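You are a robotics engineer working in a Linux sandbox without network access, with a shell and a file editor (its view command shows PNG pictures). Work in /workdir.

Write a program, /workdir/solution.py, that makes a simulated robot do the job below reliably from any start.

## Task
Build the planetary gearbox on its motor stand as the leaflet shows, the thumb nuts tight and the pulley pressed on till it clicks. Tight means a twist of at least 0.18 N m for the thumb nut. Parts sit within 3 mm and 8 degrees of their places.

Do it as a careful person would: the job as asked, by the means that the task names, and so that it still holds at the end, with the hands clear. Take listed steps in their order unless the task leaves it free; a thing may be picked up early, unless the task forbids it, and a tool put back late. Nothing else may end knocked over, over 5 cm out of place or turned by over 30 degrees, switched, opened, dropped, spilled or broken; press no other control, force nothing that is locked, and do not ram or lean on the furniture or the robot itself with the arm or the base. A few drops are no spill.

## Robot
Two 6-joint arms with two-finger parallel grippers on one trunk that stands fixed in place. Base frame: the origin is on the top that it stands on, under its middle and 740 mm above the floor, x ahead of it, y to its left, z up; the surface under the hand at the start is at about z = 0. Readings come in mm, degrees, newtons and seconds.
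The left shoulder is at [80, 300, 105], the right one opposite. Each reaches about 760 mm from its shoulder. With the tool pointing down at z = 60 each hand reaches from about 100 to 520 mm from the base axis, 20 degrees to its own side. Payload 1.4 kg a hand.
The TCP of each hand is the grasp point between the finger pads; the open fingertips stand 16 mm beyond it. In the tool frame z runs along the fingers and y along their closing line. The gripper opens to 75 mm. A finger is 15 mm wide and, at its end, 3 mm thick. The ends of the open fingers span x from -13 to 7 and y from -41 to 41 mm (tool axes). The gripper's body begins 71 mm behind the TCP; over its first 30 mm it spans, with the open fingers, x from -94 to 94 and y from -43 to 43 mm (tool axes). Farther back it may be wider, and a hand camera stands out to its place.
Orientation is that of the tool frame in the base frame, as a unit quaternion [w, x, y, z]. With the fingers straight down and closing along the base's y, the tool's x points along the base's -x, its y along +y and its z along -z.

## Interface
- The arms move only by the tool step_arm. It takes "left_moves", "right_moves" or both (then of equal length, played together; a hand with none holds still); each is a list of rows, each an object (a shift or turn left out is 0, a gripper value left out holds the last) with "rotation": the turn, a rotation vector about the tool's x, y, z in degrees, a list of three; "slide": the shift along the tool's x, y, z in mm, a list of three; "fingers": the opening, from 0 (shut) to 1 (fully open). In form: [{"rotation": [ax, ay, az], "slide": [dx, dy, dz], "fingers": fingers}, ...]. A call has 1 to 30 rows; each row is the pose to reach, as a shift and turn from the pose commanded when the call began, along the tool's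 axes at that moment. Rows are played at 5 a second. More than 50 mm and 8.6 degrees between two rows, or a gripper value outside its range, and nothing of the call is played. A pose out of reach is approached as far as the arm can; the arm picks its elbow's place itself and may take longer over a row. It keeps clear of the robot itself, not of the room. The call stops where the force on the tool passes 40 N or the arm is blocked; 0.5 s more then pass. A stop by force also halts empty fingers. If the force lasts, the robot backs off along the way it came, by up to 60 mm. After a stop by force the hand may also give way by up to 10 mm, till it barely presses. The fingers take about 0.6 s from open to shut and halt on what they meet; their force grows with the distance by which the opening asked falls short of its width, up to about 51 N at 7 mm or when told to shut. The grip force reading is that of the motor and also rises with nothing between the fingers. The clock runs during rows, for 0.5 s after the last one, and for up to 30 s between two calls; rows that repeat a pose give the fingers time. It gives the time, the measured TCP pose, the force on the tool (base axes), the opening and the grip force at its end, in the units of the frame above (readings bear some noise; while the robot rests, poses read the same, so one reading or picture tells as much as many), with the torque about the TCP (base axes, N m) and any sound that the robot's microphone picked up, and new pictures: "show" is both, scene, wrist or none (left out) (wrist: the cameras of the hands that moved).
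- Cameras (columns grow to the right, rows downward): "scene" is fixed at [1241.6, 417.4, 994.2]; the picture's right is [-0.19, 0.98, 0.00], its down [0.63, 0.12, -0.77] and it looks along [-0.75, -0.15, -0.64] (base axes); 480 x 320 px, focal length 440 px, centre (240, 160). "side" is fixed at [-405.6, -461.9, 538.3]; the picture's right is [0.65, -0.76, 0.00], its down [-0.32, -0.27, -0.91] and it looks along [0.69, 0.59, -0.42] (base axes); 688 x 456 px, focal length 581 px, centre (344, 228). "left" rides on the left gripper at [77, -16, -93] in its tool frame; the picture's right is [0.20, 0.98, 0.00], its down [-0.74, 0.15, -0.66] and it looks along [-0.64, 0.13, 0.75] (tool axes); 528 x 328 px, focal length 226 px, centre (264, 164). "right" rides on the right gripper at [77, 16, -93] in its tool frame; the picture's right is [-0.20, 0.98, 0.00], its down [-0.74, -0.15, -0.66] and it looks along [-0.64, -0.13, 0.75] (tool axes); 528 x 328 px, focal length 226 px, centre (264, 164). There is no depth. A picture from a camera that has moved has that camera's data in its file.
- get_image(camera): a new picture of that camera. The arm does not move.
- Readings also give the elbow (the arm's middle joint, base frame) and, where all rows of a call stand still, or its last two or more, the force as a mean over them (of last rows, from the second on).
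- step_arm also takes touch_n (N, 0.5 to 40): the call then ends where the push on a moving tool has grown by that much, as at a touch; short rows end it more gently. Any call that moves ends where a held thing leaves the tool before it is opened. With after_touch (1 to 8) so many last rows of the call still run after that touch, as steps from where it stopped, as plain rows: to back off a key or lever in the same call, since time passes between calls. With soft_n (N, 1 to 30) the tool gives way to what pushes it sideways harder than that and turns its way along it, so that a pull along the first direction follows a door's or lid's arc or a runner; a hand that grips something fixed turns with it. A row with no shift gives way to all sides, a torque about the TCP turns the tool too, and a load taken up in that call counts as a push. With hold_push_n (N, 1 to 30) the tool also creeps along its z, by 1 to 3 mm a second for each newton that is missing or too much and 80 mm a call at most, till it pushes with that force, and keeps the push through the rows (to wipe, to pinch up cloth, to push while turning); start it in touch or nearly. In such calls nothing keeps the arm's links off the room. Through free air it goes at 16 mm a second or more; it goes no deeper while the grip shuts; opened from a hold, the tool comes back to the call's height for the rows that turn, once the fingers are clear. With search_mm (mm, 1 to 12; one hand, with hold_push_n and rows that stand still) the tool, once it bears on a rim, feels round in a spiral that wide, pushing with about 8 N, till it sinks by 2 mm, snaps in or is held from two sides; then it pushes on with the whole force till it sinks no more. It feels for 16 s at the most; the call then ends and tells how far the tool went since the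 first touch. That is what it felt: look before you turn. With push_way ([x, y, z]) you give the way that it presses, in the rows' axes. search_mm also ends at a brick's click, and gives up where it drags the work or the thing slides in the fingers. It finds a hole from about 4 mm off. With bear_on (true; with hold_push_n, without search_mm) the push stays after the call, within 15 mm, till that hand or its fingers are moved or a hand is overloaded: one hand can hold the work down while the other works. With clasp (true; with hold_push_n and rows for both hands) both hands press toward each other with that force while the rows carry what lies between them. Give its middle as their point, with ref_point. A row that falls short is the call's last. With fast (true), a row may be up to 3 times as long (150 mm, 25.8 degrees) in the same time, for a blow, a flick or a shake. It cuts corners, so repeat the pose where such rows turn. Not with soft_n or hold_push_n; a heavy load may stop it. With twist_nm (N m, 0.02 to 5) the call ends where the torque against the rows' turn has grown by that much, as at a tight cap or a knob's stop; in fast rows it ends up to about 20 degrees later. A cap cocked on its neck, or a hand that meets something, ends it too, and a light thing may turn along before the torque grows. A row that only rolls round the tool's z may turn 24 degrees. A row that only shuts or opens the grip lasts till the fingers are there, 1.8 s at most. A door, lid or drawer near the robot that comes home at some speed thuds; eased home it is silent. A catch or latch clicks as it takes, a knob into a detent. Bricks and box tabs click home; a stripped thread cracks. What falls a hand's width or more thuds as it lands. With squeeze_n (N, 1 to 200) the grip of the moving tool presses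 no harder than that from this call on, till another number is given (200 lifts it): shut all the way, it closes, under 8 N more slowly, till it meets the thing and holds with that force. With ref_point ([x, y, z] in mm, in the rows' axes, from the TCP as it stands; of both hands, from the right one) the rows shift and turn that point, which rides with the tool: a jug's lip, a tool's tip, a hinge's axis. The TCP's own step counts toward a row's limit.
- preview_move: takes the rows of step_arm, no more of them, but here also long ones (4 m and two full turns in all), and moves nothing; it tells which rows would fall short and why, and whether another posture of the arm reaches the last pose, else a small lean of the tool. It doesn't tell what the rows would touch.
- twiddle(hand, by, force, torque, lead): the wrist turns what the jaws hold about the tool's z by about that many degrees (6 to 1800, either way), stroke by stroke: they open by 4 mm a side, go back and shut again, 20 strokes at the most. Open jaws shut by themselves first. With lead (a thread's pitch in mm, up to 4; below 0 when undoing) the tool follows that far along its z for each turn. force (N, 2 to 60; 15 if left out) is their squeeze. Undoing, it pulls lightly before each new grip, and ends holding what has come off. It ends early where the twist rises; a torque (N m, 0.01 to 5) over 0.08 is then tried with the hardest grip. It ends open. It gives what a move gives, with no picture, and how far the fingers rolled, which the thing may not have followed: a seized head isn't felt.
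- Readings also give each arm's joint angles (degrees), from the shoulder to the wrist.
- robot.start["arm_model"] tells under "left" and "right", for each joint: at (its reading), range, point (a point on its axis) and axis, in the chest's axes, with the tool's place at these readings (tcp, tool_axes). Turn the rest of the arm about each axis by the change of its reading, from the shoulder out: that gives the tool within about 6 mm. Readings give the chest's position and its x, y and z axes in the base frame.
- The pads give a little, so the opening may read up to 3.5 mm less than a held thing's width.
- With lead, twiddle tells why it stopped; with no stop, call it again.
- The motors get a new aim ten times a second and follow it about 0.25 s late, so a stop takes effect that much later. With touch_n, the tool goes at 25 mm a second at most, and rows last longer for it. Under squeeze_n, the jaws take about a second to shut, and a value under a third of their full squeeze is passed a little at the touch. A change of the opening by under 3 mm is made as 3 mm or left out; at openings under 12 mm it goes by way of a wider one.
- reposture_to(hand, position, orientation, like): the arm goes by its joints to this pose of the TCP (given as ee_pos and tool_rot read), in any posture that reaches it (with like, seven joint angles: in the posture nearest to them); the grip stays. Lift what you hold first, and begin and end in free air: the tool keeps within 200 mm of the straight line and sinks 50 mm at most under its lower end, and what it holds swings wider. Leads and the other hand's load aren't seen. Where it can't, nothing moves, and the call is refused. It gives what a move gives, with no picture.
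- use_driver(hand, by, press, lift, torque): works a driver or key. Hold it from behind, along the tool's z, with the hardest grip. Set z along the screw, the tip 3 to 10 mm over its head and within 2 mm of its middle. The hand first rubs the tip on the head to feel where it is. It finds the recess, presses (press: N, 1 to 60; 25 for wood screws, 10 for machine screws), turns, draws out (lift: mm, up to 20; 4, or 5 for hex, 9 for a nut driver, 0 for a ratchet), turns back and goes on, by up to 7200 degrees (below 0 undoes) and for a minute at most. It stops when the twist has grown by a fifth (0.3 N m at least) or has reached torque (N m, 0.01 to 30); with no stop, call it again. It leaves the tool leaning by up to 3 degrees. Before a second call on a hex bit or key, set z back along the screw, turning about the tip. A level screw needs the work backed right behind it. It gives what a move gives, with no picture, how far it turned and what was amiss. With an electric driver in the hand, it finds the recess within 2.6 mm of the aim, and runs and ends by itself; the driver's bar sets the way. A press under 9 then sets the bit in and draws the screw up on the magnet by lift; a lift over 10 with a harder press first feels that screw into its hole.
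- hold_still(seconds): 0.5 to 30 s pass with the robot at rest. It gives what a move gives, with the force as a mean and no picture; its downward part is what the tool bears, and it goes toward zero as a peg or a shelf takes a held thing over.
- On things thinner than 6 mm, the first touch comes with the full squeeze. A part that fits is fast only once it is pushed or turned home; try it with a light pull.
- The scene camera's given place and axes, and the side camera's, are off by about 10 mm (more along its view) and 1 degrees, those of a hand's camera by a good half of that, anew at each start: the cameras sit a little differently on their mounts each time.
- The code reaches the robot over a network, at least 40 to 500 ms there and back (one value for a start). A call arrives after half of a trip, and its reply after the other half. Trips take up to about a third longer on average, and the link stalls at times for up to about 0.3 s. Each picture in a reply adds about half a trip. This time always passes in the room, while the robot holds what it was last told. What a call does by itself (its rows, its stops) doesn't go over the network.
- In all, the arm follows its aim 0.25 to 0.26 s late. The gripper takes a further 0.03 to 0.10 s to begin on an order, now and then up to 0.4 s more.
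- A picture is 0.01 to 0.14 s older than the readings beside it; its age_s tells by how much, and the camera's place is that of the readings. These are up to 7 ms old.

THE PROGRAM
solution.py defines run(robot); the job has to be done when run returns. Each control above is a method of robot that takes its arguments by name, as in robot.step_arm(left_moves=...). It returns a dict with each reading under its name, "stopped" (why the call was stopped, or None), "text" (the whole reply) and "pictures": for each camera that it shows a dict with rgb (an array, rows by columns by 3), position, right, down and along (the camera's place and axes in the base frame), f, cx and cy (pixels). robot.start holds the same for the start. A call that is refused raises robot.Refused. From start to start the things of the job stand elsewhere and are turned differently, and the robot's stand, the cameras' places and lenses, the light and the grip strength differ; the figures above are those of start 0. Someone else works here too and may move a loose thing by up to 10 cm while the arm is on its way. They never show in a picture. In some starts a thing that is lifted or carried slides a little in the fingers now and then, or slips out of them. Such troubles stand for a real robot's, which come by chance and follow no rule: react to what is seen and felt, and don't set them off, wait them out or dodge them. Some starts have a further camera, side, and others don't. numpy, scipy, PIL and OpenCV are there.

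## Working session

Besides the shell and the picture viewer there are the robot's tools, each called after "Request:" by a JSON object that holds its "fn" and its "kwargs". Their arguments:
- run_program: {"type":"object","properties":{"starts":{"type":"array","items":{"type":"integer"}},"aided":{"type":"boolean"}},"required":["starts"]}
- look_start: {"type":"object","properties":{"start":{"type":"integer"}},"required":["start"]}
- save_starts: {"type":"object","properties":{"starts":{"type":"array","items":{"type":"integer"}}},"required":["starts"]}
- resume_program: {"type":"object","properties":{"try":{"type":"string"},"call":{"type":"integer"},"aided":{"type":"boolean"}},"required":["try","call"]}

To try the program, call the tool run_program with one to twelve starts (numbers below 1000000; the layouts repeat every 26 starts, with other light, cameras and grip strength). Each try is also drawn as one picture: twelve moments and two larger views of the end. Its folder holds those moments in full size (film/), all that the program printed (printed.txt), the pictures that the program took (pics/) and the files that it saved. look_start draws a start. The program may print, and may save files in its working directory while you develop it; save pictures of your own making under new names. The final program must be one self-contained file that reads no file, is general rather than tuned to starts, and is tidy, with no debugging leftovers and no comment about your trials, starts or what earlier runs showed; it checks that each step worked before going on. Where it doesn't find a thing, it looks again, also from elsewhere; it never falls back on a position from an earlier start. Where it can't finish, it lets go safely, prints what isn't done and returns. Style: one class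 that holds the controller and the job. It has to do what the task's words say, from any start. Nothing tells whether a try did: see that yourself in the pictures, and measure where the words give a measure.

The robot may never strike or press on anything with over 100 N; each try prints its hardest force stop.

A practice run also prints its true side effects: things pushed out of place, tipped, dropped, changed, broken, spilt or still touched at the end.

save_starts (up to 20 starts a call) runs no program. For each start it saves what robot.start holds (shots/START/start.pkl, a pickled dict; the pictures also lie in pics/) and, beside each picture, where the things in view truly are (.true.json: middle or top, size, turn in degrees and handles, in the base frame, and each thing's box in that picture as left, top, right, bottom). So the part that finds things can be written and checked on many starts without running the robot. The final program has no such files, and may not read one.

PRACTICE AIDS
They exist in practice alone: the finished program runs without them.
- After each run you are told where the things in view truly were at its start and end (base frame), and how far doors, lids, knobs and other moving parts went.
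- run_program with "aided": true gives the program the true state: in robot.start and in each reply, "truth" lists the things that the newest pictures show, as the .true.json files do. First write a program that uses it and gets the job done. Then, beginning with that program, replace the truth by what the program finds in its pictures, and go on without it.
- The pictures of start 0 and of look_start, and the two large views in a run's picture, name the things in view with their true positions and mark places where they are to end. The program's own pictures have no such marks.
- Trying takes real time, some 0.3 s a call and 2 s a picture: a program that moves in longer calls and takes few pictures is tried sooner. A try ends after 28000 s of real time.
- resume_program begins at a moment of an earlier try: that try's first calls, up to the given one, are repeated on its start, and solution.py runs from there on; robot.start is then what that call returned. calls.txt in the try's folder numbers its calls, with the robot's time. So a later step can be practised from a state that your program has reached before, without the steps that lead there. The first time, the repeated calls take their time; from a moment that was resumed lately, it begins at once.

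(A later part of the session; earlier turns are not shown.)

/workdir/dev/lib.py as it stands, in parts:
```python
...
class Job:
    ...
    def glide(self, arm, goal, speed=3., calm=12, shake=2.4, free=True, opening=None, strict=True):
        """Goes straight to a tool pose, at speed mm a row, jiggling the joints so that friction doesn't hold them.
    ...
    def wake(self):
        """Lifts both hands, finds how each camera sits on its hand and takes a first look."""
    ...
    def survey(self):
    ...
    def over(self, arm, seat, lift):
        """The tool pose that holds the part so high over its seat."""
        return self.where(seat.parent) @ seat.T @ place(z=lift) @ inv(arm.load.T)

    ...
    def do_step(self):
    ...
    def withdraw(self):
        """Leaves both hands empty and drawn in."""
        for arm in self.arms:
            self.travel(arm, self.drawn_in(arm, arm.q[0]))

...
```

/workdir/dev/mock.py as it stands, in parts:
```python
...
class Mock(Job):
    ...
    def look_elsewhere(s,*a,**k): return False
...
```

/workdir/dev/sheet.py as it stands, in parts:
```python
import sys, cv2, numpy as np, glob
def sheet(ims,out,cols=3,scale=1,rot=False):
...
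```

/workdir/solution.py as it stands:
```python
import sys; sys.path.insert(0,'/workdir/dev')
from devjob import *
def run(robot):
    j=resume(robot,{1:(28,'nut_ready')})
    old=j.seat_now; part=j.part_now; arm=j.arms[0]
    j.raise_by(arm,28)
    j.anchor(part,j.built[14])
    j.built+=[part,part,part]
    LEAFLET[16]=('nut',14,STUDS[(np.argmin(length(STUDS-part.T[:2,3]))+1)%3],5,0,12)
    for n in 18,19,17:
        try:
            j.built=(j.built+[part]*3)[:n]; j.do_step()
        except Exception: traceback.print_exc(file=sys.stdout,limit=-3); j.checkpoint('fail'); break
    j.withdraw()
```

```bash
cd /workdir && cat src/j_nut.py src/k_run.py src/z_tail.py; cat dev/devjob.py dev/mock.py
```

```text
    # -- screwing a nut down

    def plan_strokes(self, seat):
        """The arm and grip that give the longest clockwise stroke round a nut on its stud."""
        hold, axis, plans = self.holds['nut'][0], self.where(seat.parent) @ seat.T, []
        for arm, tilt in itertools.product(self.arms, np.unique(hold.tilt)):
            grips = place(z=1, yaw=-5. * np.arange(72)) @ hold.T[hold.tilt == tilt][0]
            costs, qs = self.rate(arm, axis @ grips, (0, seat.release), hold.opening, seat.part)
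            blocked = np.nonzero(np.tile(np.isinf(costs), 2))[0]
            i = np.diff(blocked).argmax()
            free = np.arange(blocked[i] + 2, blocked[i + 1] - 1) % 72
            if len(free) > 12 and np.isfinite(self.rate(arm, axis @ grips[free[[len(free) // 2]]], (28,), hold.opening)[0]):
                plans.append(Record(arm=arm, seat=seat, grip=grips[free[0]], span=5. * (len(free) - 1), qs=qs[free],
                                    tilt=tilt, opening=hold.opening, drift=np.zeros((2, 3))))
        if not plans:
            raise RuntimeError('no hand has room to turn the nut')
        return max(plans, key=lambda plan: plan.span - 2 * abs(plan.tilt - 10) + 20 * (plan.arm is self.active))

    def round_nut(self, plan, angles):
        """The tool's poses at the nut, so many degrees into the stroke."""
        seat = plan.seat
        return self.where(seat.parent) @ seat.T @ place(z=seat.release, yaw=-angles) @ plan.grip

    def stroke(self, plan, start, end):
        """Joint angles for a quick turn round the nut that make up for friction and for what earlier ones missed by."""
        count = int(abs(end - start) / 24) + 2
        angles = start + (end - start) * np.clip((np.arange(1, count + 1) - 0.5) / (count - 1), 0, 1)
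        drift = np.c_[1 - angles / plan.span, angles / plan.span] @ plan.drift
        path = self.joints(plan.arm, place(*-drift.T) @ self.round_nut(plan, angles),
                           plan.qs[np.round(angles / 5).astype(int)])[0]
        return path + FRICTION * np.tanh(np.gradient(path, axis=0) / 0.15)

    def check_stroke(self, plan, angle):
        """Looks at the nut from between the open fingers and notes how far the hand has drifted off it."""
        arm, nut = plan.arm, plan.seat.part
        self.look(arm)
        if nut.misses > 3:
            raise RuntimeError('the nut is not seen on its stud')
        point = inv(plan.grip)[:, 3]
        miss = ((self.where(arm) - self.round_nut(plan, angle)) @ point)[:3]
        self.trace('stroke %d %s' % (angle, miss.round(1)))
        plan.drift[int(angle > 0)] += np.clip(0.6 * miss, -3, 3)

    def run_down(self, plan, degrees):
        """Spins the nut with a grip so light that it slips once the nut is down."""
        arm, seat, angle = plan.arm, plan.seat, plan.span / 2
        light = self.holds['nut'][0].width - 2.5
        while degrees > 0:
            self.play(arm, self.stroke(plan, angle, 0), plan.opening, fast=True)
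            self.check_stroke(plan, 0)
            path = self.stroke(plan, 0, plan.span)
            path = np.vstack([self.aimed(arm), path, path[-1], path[-1]])
            if not self.play(arm, path, [light] * (len(path) - 1) + [plan.opening], fast=True):
                raise RuntimeError('the stroke round the nut was stopped: %s' % self.reply['stopped'])
            angle, degrees = plan.span, degrees - (plan.span - 5)
            seat.release = max(seat.release - PITCH * plan.span / 360, 0)
            seat.part.T = seat.T @ place(z=seat.release)
            self.reset(seat.part, spread(0.3, 0.3, 0.7, 0.3, 0.3, 0.01))
            self.loosen(self.stand, 0.7, 0.7, 0, 0, 0, 0.7)
            self.check_stroke(plan, angle)
        self.play(arm, self.stroke(plan, angle, plan.span / 2), plan.opening, fast=True)

    def tighten(self, plan):
        """Grips hard, leans on the nut so that the stand stays put, and turns it in steps; gives the twist felt."""
        arm, first = plan.arm, plan.span / 2 - 27
        self.glide(arm, self.round_nut(plan, first), speed=12, calm=8)
        self.fingers(arm, 0)
        push, axis = self.pushing(arm, 16), self.where(plan.seat.parent) @ plan.seat.T
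        goals = axis @ place(yaw=-6. * np.arange(10)) @ inv(axis) @ self.where(arm)
        path, twists = self.joints(arm, goals, arm.q)[0] + push, [0.]
        self.play(arm, np.array([arm.q + push / 2, path[0]]))
        for q in path[1:]:
            ran = self.play(arm, q[None])
            twists.append(self.reply[arm.side + '_moment'][2])
            if not ran or np.mean(twists[-2:]) > 2 * TIGHT or (len(twists) > 5 and max(twists) < TIGHT):
                break
        self.trace('twists %s' % twists)
        self.play(arm, np.array([(self.aimed(arm) + arm.q) / 2, arm.q, arm.q]), [0, 0, plan.opening])
        self.loosen(self.stand, 1, 1, 0, 0, 0, 3)
        self.look(arm)
        return np.convolve(twists, (0.5, 0.5)).max()

    def screw(self, seat):
        """Runs the nut down its stud and tightens it."""
        plan = self.plan_strokes(seat)
        arm = plan.arm
        self.trace('strokes %s tilt %d span %d' % (arm.side, plan.tilt, plan.span))
        goal = self.round_nut(plan, plan.span / 2)
        self.go(arm, place(z=28 - seat.release) @ goal, plan.qs[len(plan.qs) // 2], plan.opening)
        self.look(arm)
        self.glide(arm, self.round_nut(plan, plan.span / 2))
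        for _ in range(4):
            self.run_down(plan, 360 * seat.release / PITCH + 100)
            if self.tighten(plan) > 1.5 * TIGHT:
                return self.raise_by(arm, 28)
        raise RuntimeError('the nut does not get tight')

    # -- the whole job

    def next_seat(self):
        kind, base, at, height, turn, entry = LEAFLET[len(self.built) - 1]
        parent, release = self.built[base], RELEASE.get(kind, 0.)
        if kind in ('planet', 'carrier'):
            turn += wrap(yaw_of(self.stand.T) - yaw_of(self.where(parent)), self.shapes[kind].period)
        return Record(kind=kind, parent=parent, T=place(*at, height, turn), entry=entry, release=release,
                      lifts=(release * (kind != 'pulley'), entry + HOVER), detour=8., failed_grips=[], part=None, placed=False,
                      clicked=False)

    def install(self, seat):
        """One attempt at a step of the leaflet, going on from where the last one ended."""
        if not seat.placed:
            self.insert(next((arm for arm in self.arms if arm.load), None) or self.fetch(seat), seat)
        if seat.kind == 'nut':
            self.screw(seat)
        elif seat.kind == 'bearing' and self.misfit(seat.part, seat)[2] > 1.2:
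            self.push_home(seat)
        elif seat.kind == 'pulley' and not seat.clicked:
            self.push_home(seat)
            if not seat.clicked:
                raise RuntimeError('the pulley has not clicked')
        miss = self.misfit(seat.part, seat)
        if length(miss[:3]) > 2.5 or length(miss[3:5]) > 0.06:
            seat.placed = seat.kind in ('nut', 'bearing', 'pulley')
            raise RuntimeError('the %s does not sit in its place' % seat.kind)
        self.assume(seat.parent, seat.part, seat.T, 0.2, 0.2, 1, 0.2, 0.2, 90)
        self.built.append(seat.part)

    def recover(self, seat, attempt):
        """Gets the hand clear of whatever it met, and takes stock."""
        arm = self.active
        part = arm.load
        if part and arm.width < arm.grip_width - 5:
            self.forget(part)
            arm.load = part = None
            self.searched[:], self.spent = 0, set()
        if not part:
            self.fingers(arm, arm.width + 12)
        self.raise_by(arm, 30)
        self.look(arm)
        if part and attempt % 2:
            self.set_aside(arm, seat)

    def build(self):
        self.wake()
        self.survey()
        while len(self.built) <= len(LEAFLET):
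            self.do_step()

    def do_step(self):
        seat = self.next_seat()
        for attempt in range(7):
            try:
                if attempt:
                    self.recover(seat, attempt - 1)
                return self.install(seat)
            except (RuntimeError, self.robot.Refused) as trouble:
                print('Step %d: %s.' % (len(self.built), trouble))
        raise RuntimeError('the %s could not be fitted' % seat.kind)

    def withdraw(self):
        """Leaves both hands empty and drawn in."""
        for arm in self.arms:
            self.travel(arm, self.drawn_in(arm, arm.q[0]))

    def run(self):
        try:
            self.build()
            print('The gearbox is built.')
        except (RuntimeError, self.robot.Refused) as trouble:
            print('Stopped: %s. Not done: %s.' % (trouble, ', '.join(step[0] for step in LEAFLET[max(len(self.built) - 1, 0):])))
        self.withdraw()


def run(robot):
    Job(robot).run()
import lib, pickle, time, os, traceback, json
from lib import *
np.set_printoptions(precision=2, suppress=True, linewidth=170)
DEG=np.array([1,1,1,57.3,57.3,57.3])
TRUE={'geared carrier plate':('geared plate',7.5),'gearbox cover':('cover',6.5),'thumb nut':('nut',0),'planet carrier':('carrier',7.5),'planet gear':('planet',0),'gearbox motor stand':('stand',10.5),'ring gear':('ring',6.5),'ball bearing':('bearing',0),'sun gear':('sun',0),'output plate':('output plate',7.5)}
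def truth_parts(tr):
    out=[]
    for t in tr:
        n,off=TRUE.get(t['name'],('pulley',0)); T=place(*t['centre'][:2],t['foot_top_z'][0],t['yaw']+(180 if n in('ring','cover','stand') else 15 if n=='planet' else 0))
        out.append((n,T@place(-off),t['tilt']))
    return out
class Spy:
    def __init__(s,robot): s.r=robot; s.start=robot.start; s.Refused=getattr(robot,'Refused',Exception); s.n=0; s.truth=robot.start.get('truth'); s.t=0; s.wait=0; s.tape=os.path.exists('/workdir/dev/TAPE')
    def __getattr__(s,name):
        def f(**k):
            t0=time.time(); r=getattr(s.r,name)(**k); s.n+=1; s.wait+=time.time()-t0
            open('tape.pkl','ab').write(pickle.dumps((s.n,name,k,r))) if s.tape else 0; s.t=r.get('time_s',s.t); s.truth=r.get('truth') or s.truth
            if r.get('pictures'): s.pic=list(r['pictures'].values())[0]
            odd={a:b for a,b in r.items() if b and 'allow a turn' not in a and not a.startswith(('left_','right_','chest','time_s','text','pictures','truth'))}
            if odd: print('   #%d t=%.0f'%(s.n,s.t),name,odd)
            return r
        return f
class Dev(Job):
    looks=0; verbose=False; keep=True
    def __init__(s,robot,state=None):
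        spy=Spy(robot)
        if state is None: Job.__init__(s,spy)
        else:
            s.robot=spy; s.shapes={k:build_shape(v) for k,v in catalogue().items()}
            s.holds={k:holds_of(v) for k,v in s.shapes.items()}
            d=pickle.load(open(state,'rb')); spy.n=d.pop('calls'); s.__dict__.update(d)
            for p in s.parts: p.shape=s.shapes[p.kind]
            s.__dict__.setdefault('heard',''); s.__dict__.setdefault('node_count',1000); s.__dict__.setdefault('active',s.arms[0])
    def dump(s):
        if getattr(s,'part_now',None) not in s.parts: s.part_now=None
        for p in s.parts: p.shape=None
        try: return pickle.dumps({**{k:v for k,v in s.__dict__.items() if k not in('robot','shapes','holds')},'calls':s.robot.n})
        finally:
            for p in s.parts: p.shape=s.shapes[p.kind]
    def checkpoint(s,tag):
        open('ck_%s.pkl'%tag,'wb').write(s.dump()); print('== %s call %d t=%.0f real %.0f cpu %.0f'%(tag,s.robot.n,s.robot.t,s.robot.wait,time.process_time()))
    def picture(s,arm):
        v=Job.picture(s,arm); v.rgb=s.robot.pic['rgb']; return v
    def accept(s,view,part,fit):
        view.fits[part.slot]=fit; Job.accept(s,view,part,fit)
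    def look(s,arm,view=None):
        view=view or s.picture(arm); s.looks+=1
        kinds={p.slot:p.kind for p in s.parts}
        seen=Job.look(s,arm,view); kinds.update({p.slot:p.kind for p in s.parts})
        im=cv2.resize(np.uint8(255*(np.clip(getattr(view,'rgb',view.image),0,255)[:,:,::-1]/255.)**0.75),None,fx=2,fy=2,interpolation=cv2.INTER_CUBIC); txt=[]
        for k,f in view.fits.items():
            if f:
                for x,y in (project(view,apply(f.T,f.points[::2]))+0.5)*2-0.5: cv2.circle(im,(int(x*16),int(y*16)),10,(255,0,255) if f.good else (0,0,255),-1,cv2.LINE_AA,4)
                txt.append((f,kinds.get(k,'?')))
        im=cv2.rotate(im,cv2.ROTATE_180)
        for f,k in txt:
            x,y=np.array(im.shape[1::-1])-2*project(view,f.T[:3,3]); cv2.putText(im,'%s %.2f %.0f'%(k[:4],f.score,f.surprise),(int(x),int(y)+30),0,0.5,(255,255,255) if f.good else (0,0,255),1)
        cv2.putText(im,'%d %s'%(s.looks,arm.side),(5,25),0,0.9,(0,255,255),2)
        os.makedirs('look',exist_ok=True); cv2.imwrite('look/%03d.jpg'%s.looks,im)
        bad=['%s %.2f c%.2f s%.0f e%.1f x%.1f'%(k,f.score,f.coloured,f.surprise,f.exposed,f.scale) for f,k in txt if not f.good and (s.verbose or f.scale>0.9)]
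        if s.verbose: print(' look',s.looks,arm.side[0],arm.q.round(),' '.join('%s%.0f'%(k[:2],100*f.score) for f,k in txt if f.good),'BAD' if bad else '',bad or '')
        elif bad: print('   look',s.looks,'BAD',bad)
        return seen
    def report(s):
        tr=truth_parts(s.robot.truth or []); out=[]
        for p in s.parts:
            W=s.where(p); c=[(length(T[:2,3]-W[:2,3]),T) for n,T,_ in tr if n==p.kind]
            d,T=min(c,key=lambda x:x[0]) if c else (99,None)
            out.append('%s(%d,%d)'%(p.kind[:4],*W[:2,3])+('' if d>60 else '[%.0f %s]'%(d,'%.0f'%wrap(yaw_of(W)-yaw_of(T),p.shape.period) if p.turn_known else '-')))
        print(len(s.parts),' '.join(sorted(out)))

    def trace(s,tag,v=None):
        print('    #%d'%s.robot.n,tag,'' if v is None else v*DEG)
    def grasp(s,plan):
        print('  grasp',plan.part.kind,plan.arm.side,'at',plan.part.T[:2,3].round(),'cost %.1f'%plan.cost,'tilt %.0f'%tilt_of(plan.T@DOWN),'direct',plan.direct,'q',plan.arm.q.round())
        Job.grasp(s,plan); print('    width %.1f'%plan.arm.grip_width,'inhand',gap(inv(plan.T),plan.part.T)*DEG)
    def true_stack(s):
        tr=truth_parts(s.robot.truth or []); st=[T for n,T,_ in tr if n=='stand']
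        if st:
            out=[]
            for n,T,tilt in tr:
                D=inv(st[0])@T
                if n!='stand' and length(D[:2,3])<70: out.append('%s(%.1f %.1f %.1f y%.0f t%.0f)'%(n[:4],*D[:3,3],wrap(yaw_of(D),s.shapes[n].period or 1),tilt))
            print('  TRUE stand',st[0][:2,3],yaw_of(st[0]).round(1),' '.join(out))
    def do_step(s):
        Job.do_step(s); s.true_stack(); s.checkpoint('%02d'%(len(s.built)-1))
    def install(s,seat):
        s.seat_now=seat
        try: Job.install(s,seat)
        except RuntimeError:
            s.fails=getattr(s,'fails',0)+1; s.true_stack(); s.checkpoint('fail%d'%s.fails); raise

    def true_misfit(s,part,seat):
        tr=truth_parts(s.robot.truth or [])
        def near(p):
            W=s.where(p); c=[T for n,T,_ in tr if n==p.kind]
            if not c: return None
            T=min(c,key=lambda T:length(T[:3,3]-W[:3,3]))
            if length(T[:3,3]-W[:3,3])>25: return None
            per=p.shape.period or 0.001; d=yaw_of(W)-yaw_of(T)
            return T@place(yaw=d-wrap(d,per))
        A,B=near(seat.parent),near(part)
        return None if A is None or B is None else (gap(A@seat.T,B)*DEG)[[0,1,2,5]]
    def bring(s,arm,seat):
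        s.seat_now=seat; s.part_now=arm.load; Job.bring(s,arm,seat)
    def trace(s,tag,v=None):
        t=s.true_misfit(s.part_now,s.seat_now) if tag in('line up','seen','free','pushed') else None
        if tag.startswith(('stroke ','twists')): t=[(x['centre'],x['yaw'],x['tilt']) for x in s.robot.truth or [] if 'stand' in x['name'] or ('nut' in x['name'] and length(x['centre']-s.where(s.part_now)[:3,3])<25)]
        print('    #%d'%s.robot.n,tag,'' if v is None else v*DEG,'' if t is None or len(t)==0 else 'true %s'%t,flush=True)
def tape(run):
    f=open('/workdir/runs/%s/tape.pkl'%run,'rb'); out=[]
    while True:
        try: out.append(pickle.load(f))
        except EOFError: return out

def resume(robot,table):
    st=int(os.getcwd().split('start')[-1])
    if st in table:
        j=Dev(robot,'/workdir/runs/%03d_start%d/ck_%s.pkl'%(table[st][0],st,table[st][1]))
        if not hasattr(j,'built'): j.built=[j.stand]+[p for p in j.parts if p.parent is j.stand]
    else:
        j=Dev(robot); j.wake(); j.survey(); j.report(); j.checkpoint('survey')
    return j
import sys; sys.path.insert(0,'/workdir/dev')
from devjob import *
import glob
from scipy.spatial import ConvexHull
def layout(st):
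    seen=[]
    for f in glob.glob('/workdir/shots/%d/pics/*.true.json'%st):
        for t in json.load(open(f))['things']:
            if t['name']!='leaflet' and not any(t['name']==u['name'] and t['centre']==u['centre'] for u in seen): seen.append(t)
    return truth_parts(seen)
class Robot:
    class Refused(Exception): pass
    def __init__(s,st):
        s.start=pickle.load(open('/workdir/shots/%d/start.pkl'%st,'rb')); s.r={k:v for k,v in s.start.items() if k not in('pictures','arm_model')}; s.t=0; s.n=0
    def step_arm(s,**k):
        j=s.j; r=dict(s.r); s.n+=1
        for a in j.arms:
            rows=k.get(a.side+'_moves')
            if not rows: continue
            assert len(rows)<=30; s.t+=0.2*len(rows)+0.9
            T0=a.command; prev=T0; q=a.q
            for row in rows:
                T=T0@pose(np.r_[row['slide'],np.radians(row['rotation'])]); g=gap(prev,T); prev=T; m=3 if k.get('fast') else 1
                assert length(g[:3])<=50*m and np.degrees(length(g[3:]))<=8.6*m
                q=solve_joints(a,T,q,a.low-12,a.high+5,rounds=2)[0]
            if s.stuck: T=a.read; q=a.q
            x,y,z,w=Rotation.from_matrix(T[:3,:3]).as_quat(); r[a.side+'_ee_pos']=T[:3,3]; r[a.side+'_tool_rot']=[w,x,y,z]
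            r[a.side+'_joint angles']=np.r_[q[:2],0,q[2:]]; r[a.side+'_moment']=[0,0,0.4]
            if 'fingers' in rows[-1]: r[a.side+'_width']=max(rows[-1]['fingers']*75,s.grip if rows[-1]['fingers']==0 else 0)
        r['stopped']=None; r['heard']='snap' if s.stuck else None; s.r=r; return r
    grip=0; stuck=False
class Mock(Job):
    def look(s,arm,view=None): return list(s.parts)
    def trace(s,tag,v=None):
        if tag.startswith('strokes'): s.log.append(tag[8:])
    def grasp(s,plan):
        s.robot.grip=plan.hold.width-1; s.log.append('%s:%s%d%s%s'%(plan.part.kind[:4],plan.arm.side[0],plan.hold.tilt[np.argmin(length(gap(plan.T,plan.hold.T)))],'' if plan.direct else '*','(%.0f)'%plan.cost if plan.cost>12 else '')); Job.grasp(s,plan)
    def press(s,arm,goal):
        s.glide(arm,goal); s.robot.stuck=True
        try: return Job.press(s,arm,goal)
        finally: s.robot.stuck=False; arm.command=arm.read
    def tighten(s,plan):
        p=s.pushing; s.pushing=lambda a,f:np.zeros(6)
        try: return Job.tighten(s,plan)
        finally: del s.pushing
    def look_elsewhere(s,*a,**k): return False
def make(st,seed=0):
    rb=Robot(st); j=Mock(rb); rb.j=j; j.log=[]; L=layout(st); rng=np.random.default_rng(seed+st)
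    for n,T,_ in L:
        p=j.add_part(n,T,None,(.1,.1,.05,.05,.05,.1))
        if n=='stand': j.stand=p
    pts=np.array([T[:2,3] for _,T,_ in L]+[a.foot[:2,3] for a in j.arms]); H=ConvexHull(pts).equations
    d=(GRID[...,:2]@H[:,:2].T+H[:,2]).max(-1); j.off_mat=d-110; j.mat=j.off_mat<0; j.sharpness[:]=1
    for kind,shape in j.shapes.items():
        while len(j.loose(kind))<shape.count:
            c=GRID[d<10]; c=c[rng.integers(len(c))]
            if all(length(c-p.T[:3,3])>p.shape.radius+shape.radius+35 for p in j.parts) and length(c)>100 and 110<min(length(c-a.foot[:3,3]) for a in j.arms)<620: j.add_part(kind,place(*c),None,(.1,.1,.05,.05,.05,.1))
    for a in j.arms: j.play(a,j.steps_between(a,a.q,j.drawn_in(a,a.q[0]),20,5),14)
    j.built=[j.stand]; return j
if __name__=='__main__':
    for st in map(int,sys.argv[1:]):
        t0=time.time(); j=make(st)
        try:
            while len(j.built)<=19: j.do_step()
            j.withdraw()
        except Exception as e: traceback.print_exc(file=sys.stdout,limit=-2) if not isinstance(e,RuntimeError) else print('FAILED',e)
        print('== layout',st,'built',len(j.built)-1,'sim %.0f calls %d cpu %.0f'%(j.robot.t,j.robot.n,time.time()-t0),' '.join(j.log),flush=True)
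```

```bash
cd /workdir && python3 - <<'E'
s=open('dev/mock.py').read()
s=s.replace("    def look_elsewhere(s,*a,**k): return False\n","""    def look_elsewhere(s,*a,**k): return False
    def sink(s,arm,seat):
        Job.sink(s,arm,seat); s.glide(arm,s.over(arm,seat,seat.release),free=False)
    def push_home(s,seat):
        Job.push_home(s,seat)
""")
open('dev/mock.py','w').write(s)
E
export OMP_NUM_THREADS=1; (timeout 500 python3 dev/mock.py 1 2 > /tmp/m1.txt 2>&1 &) ; timeout 500 python3 dev/mock.py 3 4 > /tmp/m2.txt 2>&1; sleep 5; cut -c1-600 /tmp/m1.txt /tmp/m2.txt | head -60
```

```text
== layout 1 built 19 sim 1330 calls 462 cpu 46 carr:l0 sun:l10 plan:l0 plan:l0 plan:l0 ring:l10 gear:l-15 carr:l0 plan:l20 plan:r0* plan:l0 plan:r0* plan:l0 ring:l10 outp:l0 cove:l0 nut:l0 left tilt 10 span 215 nut:l0 left tilt 10 span 220 nut:l0 left tilt 10 span 220 bear:l10 pull:l-15
== layout 2 built 19 sim 1334 calls 477 cpu 42 carr:l0 sun:r30 plan:l0 plan:l0 plan:l10 ring:l10 gear:l0 carr:l10 plan:l10 plan:r20 plan:l20 ring:l10 outp:l10 cove:r30 nut:l0 left tilt 10 span 220 nut:r20 left tilt 10 span 135 nut:r0* nut:l10 left tilt 10 span 135 bear:l10 pull:l10
== layout 3 built 19 sim 1269 calls 442 cpu 47 carr:r10 sun:r10 plan:r0 plan:r0 plan:r0 ring:r10 gear:r30 carr:r30 plan:r0 plan:r0 plan:l0* plan:r0 ring:r10 outp:r0 cove:r0 nut:r0 right tilt 10 span 220 nut:r0 right tilt 0 span 240 nut:r10 right tilt 0 span 225 bear:r20 pull:r0
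== layout 4 built 19 sim 1426 calls 499 cpu 49 carr:l0 sun:r30 plan:l0 plan:l0 plan:r0* plan:l0 ring:l10 gear:l0 carr:l10 plan:r0* plan:l0 plan:r0* plan:l0 plan:r0* plan:l0 ring:l10 outp:l0 cove:l20 nut:l0 left tilt 10 span 220 nut:l0 left tilt 10 span 220 nut:l0 left tilt 0 span 240 bear:l10 pull:r0* pull:l0
```

```bash
cd /workdir && export OMP_NUM_THREADS=1; (timeout 560 python3 dev/mock.py 0 5 6 7 8 9 10 11 12 13 14 > /tmp/m1.txt 2>&1 &) ; (timeout 560 python3 dev/mock.py 23 15 16 17 18 19 20 21 22 24 25 > /tmp/m2.txt 2>&1 &); sleep 100; ps aux | grep mock | head -5; free -m; nproc; sleep 420; cut -c1-420 /tmp/m1.txt /tmp/m2.txt | head -70
```

```text
agent     5529  0.0  0.0   7696  3168 ?        S    11:25   0:00 timeout 560 python3 dev/mock.py 0 5 6 7 8 9 10 11 12 13 14
agent     5531  0.0  0.0   7696  3240 ?        S    11:25   0:00 timeout 560 python3 dev/mock.py 23 15 16 17 18 19 20 21 22 24 25
agent     5536  0.0  0.0   4320  2668 ?        S    11:27   0:00 grep mock
               total        used        free      shared  buff/cache   available
Mem:            3984         748        3156          13         302        3236
Swap:              0           0           0
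1
== layout 0 built 19 sim 1320 calls 457 cpu 48 carr:l0 sun:r0* sun:l10 plan:l0 plan:l0 plan:l0 ring:l10 gear:l0 carr:l0 plan:l0 plan:l20 plan:r0* plan:l0 ring:l10 outp:l0 cove:l0 nut:l0 left tilt 0 span 245 nut:l0 left tilt 10 span 225 nut:l-15 left tilt 10 span 220 bear:l10 pull:l0
== layout 5 built 19 sim 1358 calls 475 cpu 48 carr:l0 sun:r30 plan:l0 plan:l0 plan:l0 ring:l10 gear:l0 carr:l0 plan:l0 plan:r0* plan:l0 plan:r20 ring:l10 outp:l0 cove:l30 nut:l10 left tilt 10 span 170 nut:l-15 left tilt 10 span 220 nut:r20 left tilt 10 span 220 bear:r30 pull:r-15* pull:l10
== layout 6 built 19 sim 1310 calls 455 cpu 50 carr:l30 sun:l10 plan:l0 plan:l0 plan:l0 ring:l10 gear:l0 carr:l45*(18) carr:l0 plan:l0 plan:l0 plan:l0 ring:l20 outp:l0 cove:l10 nut:l0 left tilt 10 span 220 nut:l0 left tilt 10 span 220 nut:l30 left tilt 10 span 220 bear:r-15* bear:l10 pull:l0
== layout 7 built 19 sim 1490 calls 536 cpu 44 carr:l0 sun:r0* sun:l10 plan:l10 plan:l0 plan:l20 ring:l10 gear:l0 carr:l10 plan:l30 plan:r0* plan:l10 plan:r0* plan:l10 ring:l10 outp:l10 cove:r30* cove:l10 nut:l10 left tilt 10 span 130 nut:l-15 left tilt 20 span 115 nut:r0* nut:l10 left tilt 10 span 210 bear:l-15 pull:l-15
Step 5: no clear way was found for the right arm.
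Step 10: no clear way was found for the left arm.
Step 11: no clear way was found for the right arm.
== layout 8 built 19 sim 1430 calls 495 cpu 84 carr:r30 sun:l10 plan:l0 plan:r0 plan:r0 ring:r10 gear:l0 carr:l45*(17) carr:l0 plan:r10 plan:r-15* plan:r0 plan:r38* plan:r0 ring:r10 outp:l-15 cove:r0 nut:l0 left tilt 10 span 220 nut:r0 right tilt 10 span 220 nut:l10 left tilt 10 span 210 bear:r10 pull:l-15
== layout 9 built 19 sim 1426 calls 501 cpu 47 carr:l0 sun:r0* sun:l10 plan:l0 plan:l0 plan:l0 ring:l10 gear:l0 carr:l10 plan:l0 plan:r0* plan:l0 plan:r0* plan:l0 ring:l10 outp:l0 cove:l0 nut:l10 left tilt 10 span 205 nut:l0 left tilt 10 span 220 nut:r0* nut:l0 left tilt 10 span 220 bear:l30 pull:r0* pull:l0
== layout 10 built 19 sim 1295 calls 455 cpu 45 carr:l0 sun:r20 plan:l0 plan:l0 plan:l0 ring:l10 gear:l0 carr:l0 plan:l10 plan:l0 plan:r20 ring:l10 outp:l10 cove:r30 nut:l-15 left tilt 20 span 135 nut:l10 left tilt 10 span 220 nut:r20 left tilt 10 span 210 bear:l20 pull:l10
== layout 11 built 19 sim 1267 calls 452 cpu 48 carr:l0 sun:r10 plan:l0 plan:l0 plan:l10 ring:l10 gear:l0 carr:l0 plan:r-15 plan:r20 plan:r20 ring:l10 outp:r20 cove:r20 nut:l10 left tilt 10 span 140 nut:l0 left tilt 10 span 220 nut:r10 left tilt 10 span 190 bear:l10 pull:l10
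== layout 12 built 19 sim 1275 calls 444 cpu 41 carr:l0 sun:l20 plan:l0 plan:l0 plan:l0 ring:l10 gear:l0 carr:l20 plan:l10 plan:l20 plan:r10* plan:l0 ring:l10 outp:l0 cove:l0 nut:l0 left tilt 10 span 220 nut:l0 left tilt 10 span 220 nut:l-15 left tilt 10 span 220 bear:l10 pull:l0
== layout 13 built 19 sim 1315 calls 459 cpu 46 carr:l20 sun:l10 plan:l0 plan:l0 plan:l0 ring:l10 gear:l0 carr:l45*(15) carr:l0 plan:l0 plan:l0 plan:r-15 ring:l10 outp:l30 cove:l-15 nut:l0 left tilt 10 span 220 nut:l10 left tilt 10 span 205 nut:l0 left tilt 10 span 220 bear:r-15* bear:l10 pull:l0
Step 8: the carrier is out of reach.
Step 8: the carrier is out of reach.
Step 8: the carrier is out of reach.
Step 8: the carrier is out of reach.
Step 8: the carrier is out of reach.
Step 8: the carrier is out of reach.
Step 8: the carrier is out of reach.
FAILED the carrier could not be fitted
== layout 23 built 7 sim 414 calls 148 cpu 33 carr:l38*(17) carr:l0 sun:l0 plan:l10 plan:l0 plan:l0 ring:r20 gear:l30
== layout 15 built 19 sim 1360 calls 475 cpu 48 carr:l0 sun:r0* sun:l10 plan:l0 plan:l0 plan:l0 ring:l10 gear:l0 carr:l10 plan:l0 plan:r0* plan:l0 plan:r0* plan:l0 ring:l10 outp:l-15 cove:l20 nut:l10 left tilt 10 span 190 nut:l0 left tilt 10 span 220 nut:l0 left tilt 10 span 220 bear:l-15 pull:l0
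== layout 16 built 19 sim 1464 calls 526 cpu 44 carr:l0 sun:r0* sun:l10 plan:l0 plan:l10 plan:l20 ring:l20 gear:l0 carr:l10 plan:r0* plan:l10 plan:l30 plan:r0* plan:l10 ring:l10 outp:l10 cove:r20* cove:l10 nut:l10 left tilt 10 span 195 nut:l10 left tilt 10 span 185 nut:r0* nut:l20 left tilt 20 span 110 bear:l10 pull:l10
== layout 17 built 19 sim 1305 calls 463 cpu 46 carr:l0 sun:l10 plan:l0 plan:l0 plan:l0 ring:l10 gear:l0 carr:l0 plan:l0 plan:l0 plan:r0* plan:l0 ring:l10 outp:l0 cove:l10 nut:l10 left tilt 10 span 115 nut:l0 left tilt 10 span 225 nut:l0 left tilt 0 span 240 bear:l10 pull:l10
== layout 18 built 19 sim 1430 calls 510 cpu 45 carr:l10 sun:r20 plan:l10 plan:l0 plan:r0* plan:l0 ring:l10 gear:l0 carr:l10 plan:r0* plan:l10 plan:r20 plan:r30* plan:l10 ring:l10 outp:l10 cove:l30 nut:l10 left tilt 10 span 200 nut:r30 left tilt 20 span 120 nut:r0* nut:l10 left tilt 10 span 205 bear:l10 pull:l10
== layout 19 built 19 sim 1312 calls 469 cpu 39 carr:l10 sun:l20 plan:l0 plan:l10 plan:l10 ring:l10 gear:l0 carr:l20 plan:l10 plan:l10 plan:r0* plan:l10 ring:l10 outp:l10 cove:l10 nut:l10 left tilt 10 span 200 nut:l10 left tilt 10 span 190 nut:l20 left tilt 20 span 115 bear:l30 pull:l10
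== layout 20 built 19 sim 1320 calls 462 cpu 46 carr:l0 sun:r20 plan:l0 plan:l0 plan:l0 ring:l10 gear:l0 carr:l0 plan:l10 plan:r0* plan:l0 plan:r20 ring:l10 outp:l0 cove:r30 nut:l10 left tilt 10 span 140 nut:l0 left tilt 10 span 220 nut:r-15 left tilt 10 span 215 bear:l10 pull:l10
== layout 21 built 19 sim 1299 calls 459 cpu 47 carr:l0 sun:r20 plan:l0 plan:l0 plan:l10 ring:l10 gear:l0 carr:l10 plan:l10 plan:l10 plan:l20 ring:l10 outp:l10 cove:r30 nut:l-15 left tilt 20 span 120 nut:l10 left tilt 10 span 215 nut:r-15 left tilt 10 span 185 bear:r30 pull:l10
== layout 22 built 19 sim 1478 calls 515 cpu 49 carr:l0 sun:l20 plan:l0 plan:l0 plan:r0* plan:l0 ring:l10 gear:l0 carr:l0 plan:r0* plan:l0 plan:r0* plan:l0 plan:r10* plan:l0 ring:l10 outp:l0 cove:l10 nut:l0 left tilt 10 span 220 nut:r0* nut:l0 left tilt 10 span 220 nut:r0* nut:l0 left tilt 10 span 225 bear:l10 pull:l20
== layout 24 built 19 sim 1338 calls 485 cpu 39 carr:l0 sun:l10 plan:l10 plan:l10 plan:l10 ring:l20 gear:l0 carr:l10 plan:r0* plan:l10 plan:r20 plan:l30 ring:l20 outp:l10 cove:r30 nut:l20 left tilt 30 span 115 nut:l10 left tilt 10 span 170 nut:r20 left tilt 10 span 160 bear:l38(13) pull:r30
== layout 25 built 19 sim 1275 calls 452 cpu 44 carr:l0 sun:l10 plan:l0 plan:r10 plan:l0 ring:l10 gear:l0 carr:l0 plan:r20 plan:r20 plan:r20 ring:l10 outp:l10 cove:l30 nut:l10 left tilt 10 span 205 nut:l-15 left tilt 20 span 130 nut:r30 left tilt 10 span 220 bear:l10 pull:l10
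```

```bash
cd /workdir && cat > dev/pack.py <<'E'
"""pack.py TAILFILE: solution.py = sources + dev layer + tail"""
import sys,glob,re
src=''.join(open(f).read() for f in sorted(glob.glob('/workdir/src/[a-y]_*.py')))
dev=open('/workdir/dev/devjob.py').read().replace('import lib, ','import sys, ').replace('from lib import *\n','')
open('/workdir/solution.py','w').write(src+'\n'+dev+'\n'+open(sys.argv[1]).read())
E
cat > dev/tail_full.py <<'E'
def run(robot):
    j=Dev(robot); j.t0=time.time()
    try:
        j.wake(); j.survey(); j.report(); j.checkpoint('survey')
        while len(j.built)<=19 and time.time()-j.t0<LIMIT: j.do_step()
        j.withdraw()
    except Exception: traceback.print_exc(file=sys.stdout,limit=-3); j.checkpoint('end')
    j.true_stack(); print('END built',len(j.built)-1,'real %.0f'%(time.time()-j.t0))
LIMIT=7500
E
python3 - <<'E'
s=open('/workdir/dev/devjob.py').read()
s=s.replace("""            s.fails=getattr(s,'fails',0)+1; s.true_stack(); s.checkpoint('fail%d'%s.fails); raise
""","""            s.fails=getattr(s,'fails',0)+1; s.true_stack(); s.checkpoint('fail%d'%s.fails)
            if time.time()-getattr(s,'t0',1e18)>8500: traceback.print_exc(file=sys.stdout,limit=-1); raise TimeoutError
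            raise
""")
s=s.replace("""s.robot.wait,time.process_time()))""","""s.robot.wait,time.process_time()),flush=True)""")
open('/workdir/dev/devjob.py','w').write(s)
E
python3 dev/pack.py dev/tail_full.py && python3 -c "import solution" && ls dev/TAPE; df -h /workdir | tail -1; du -sh runs
```

```text
/dev/vda        252G  3.0G   79G   4% /
1.4G	runs
ls: cannot access 'dev/TAPE': No such file or directory
```

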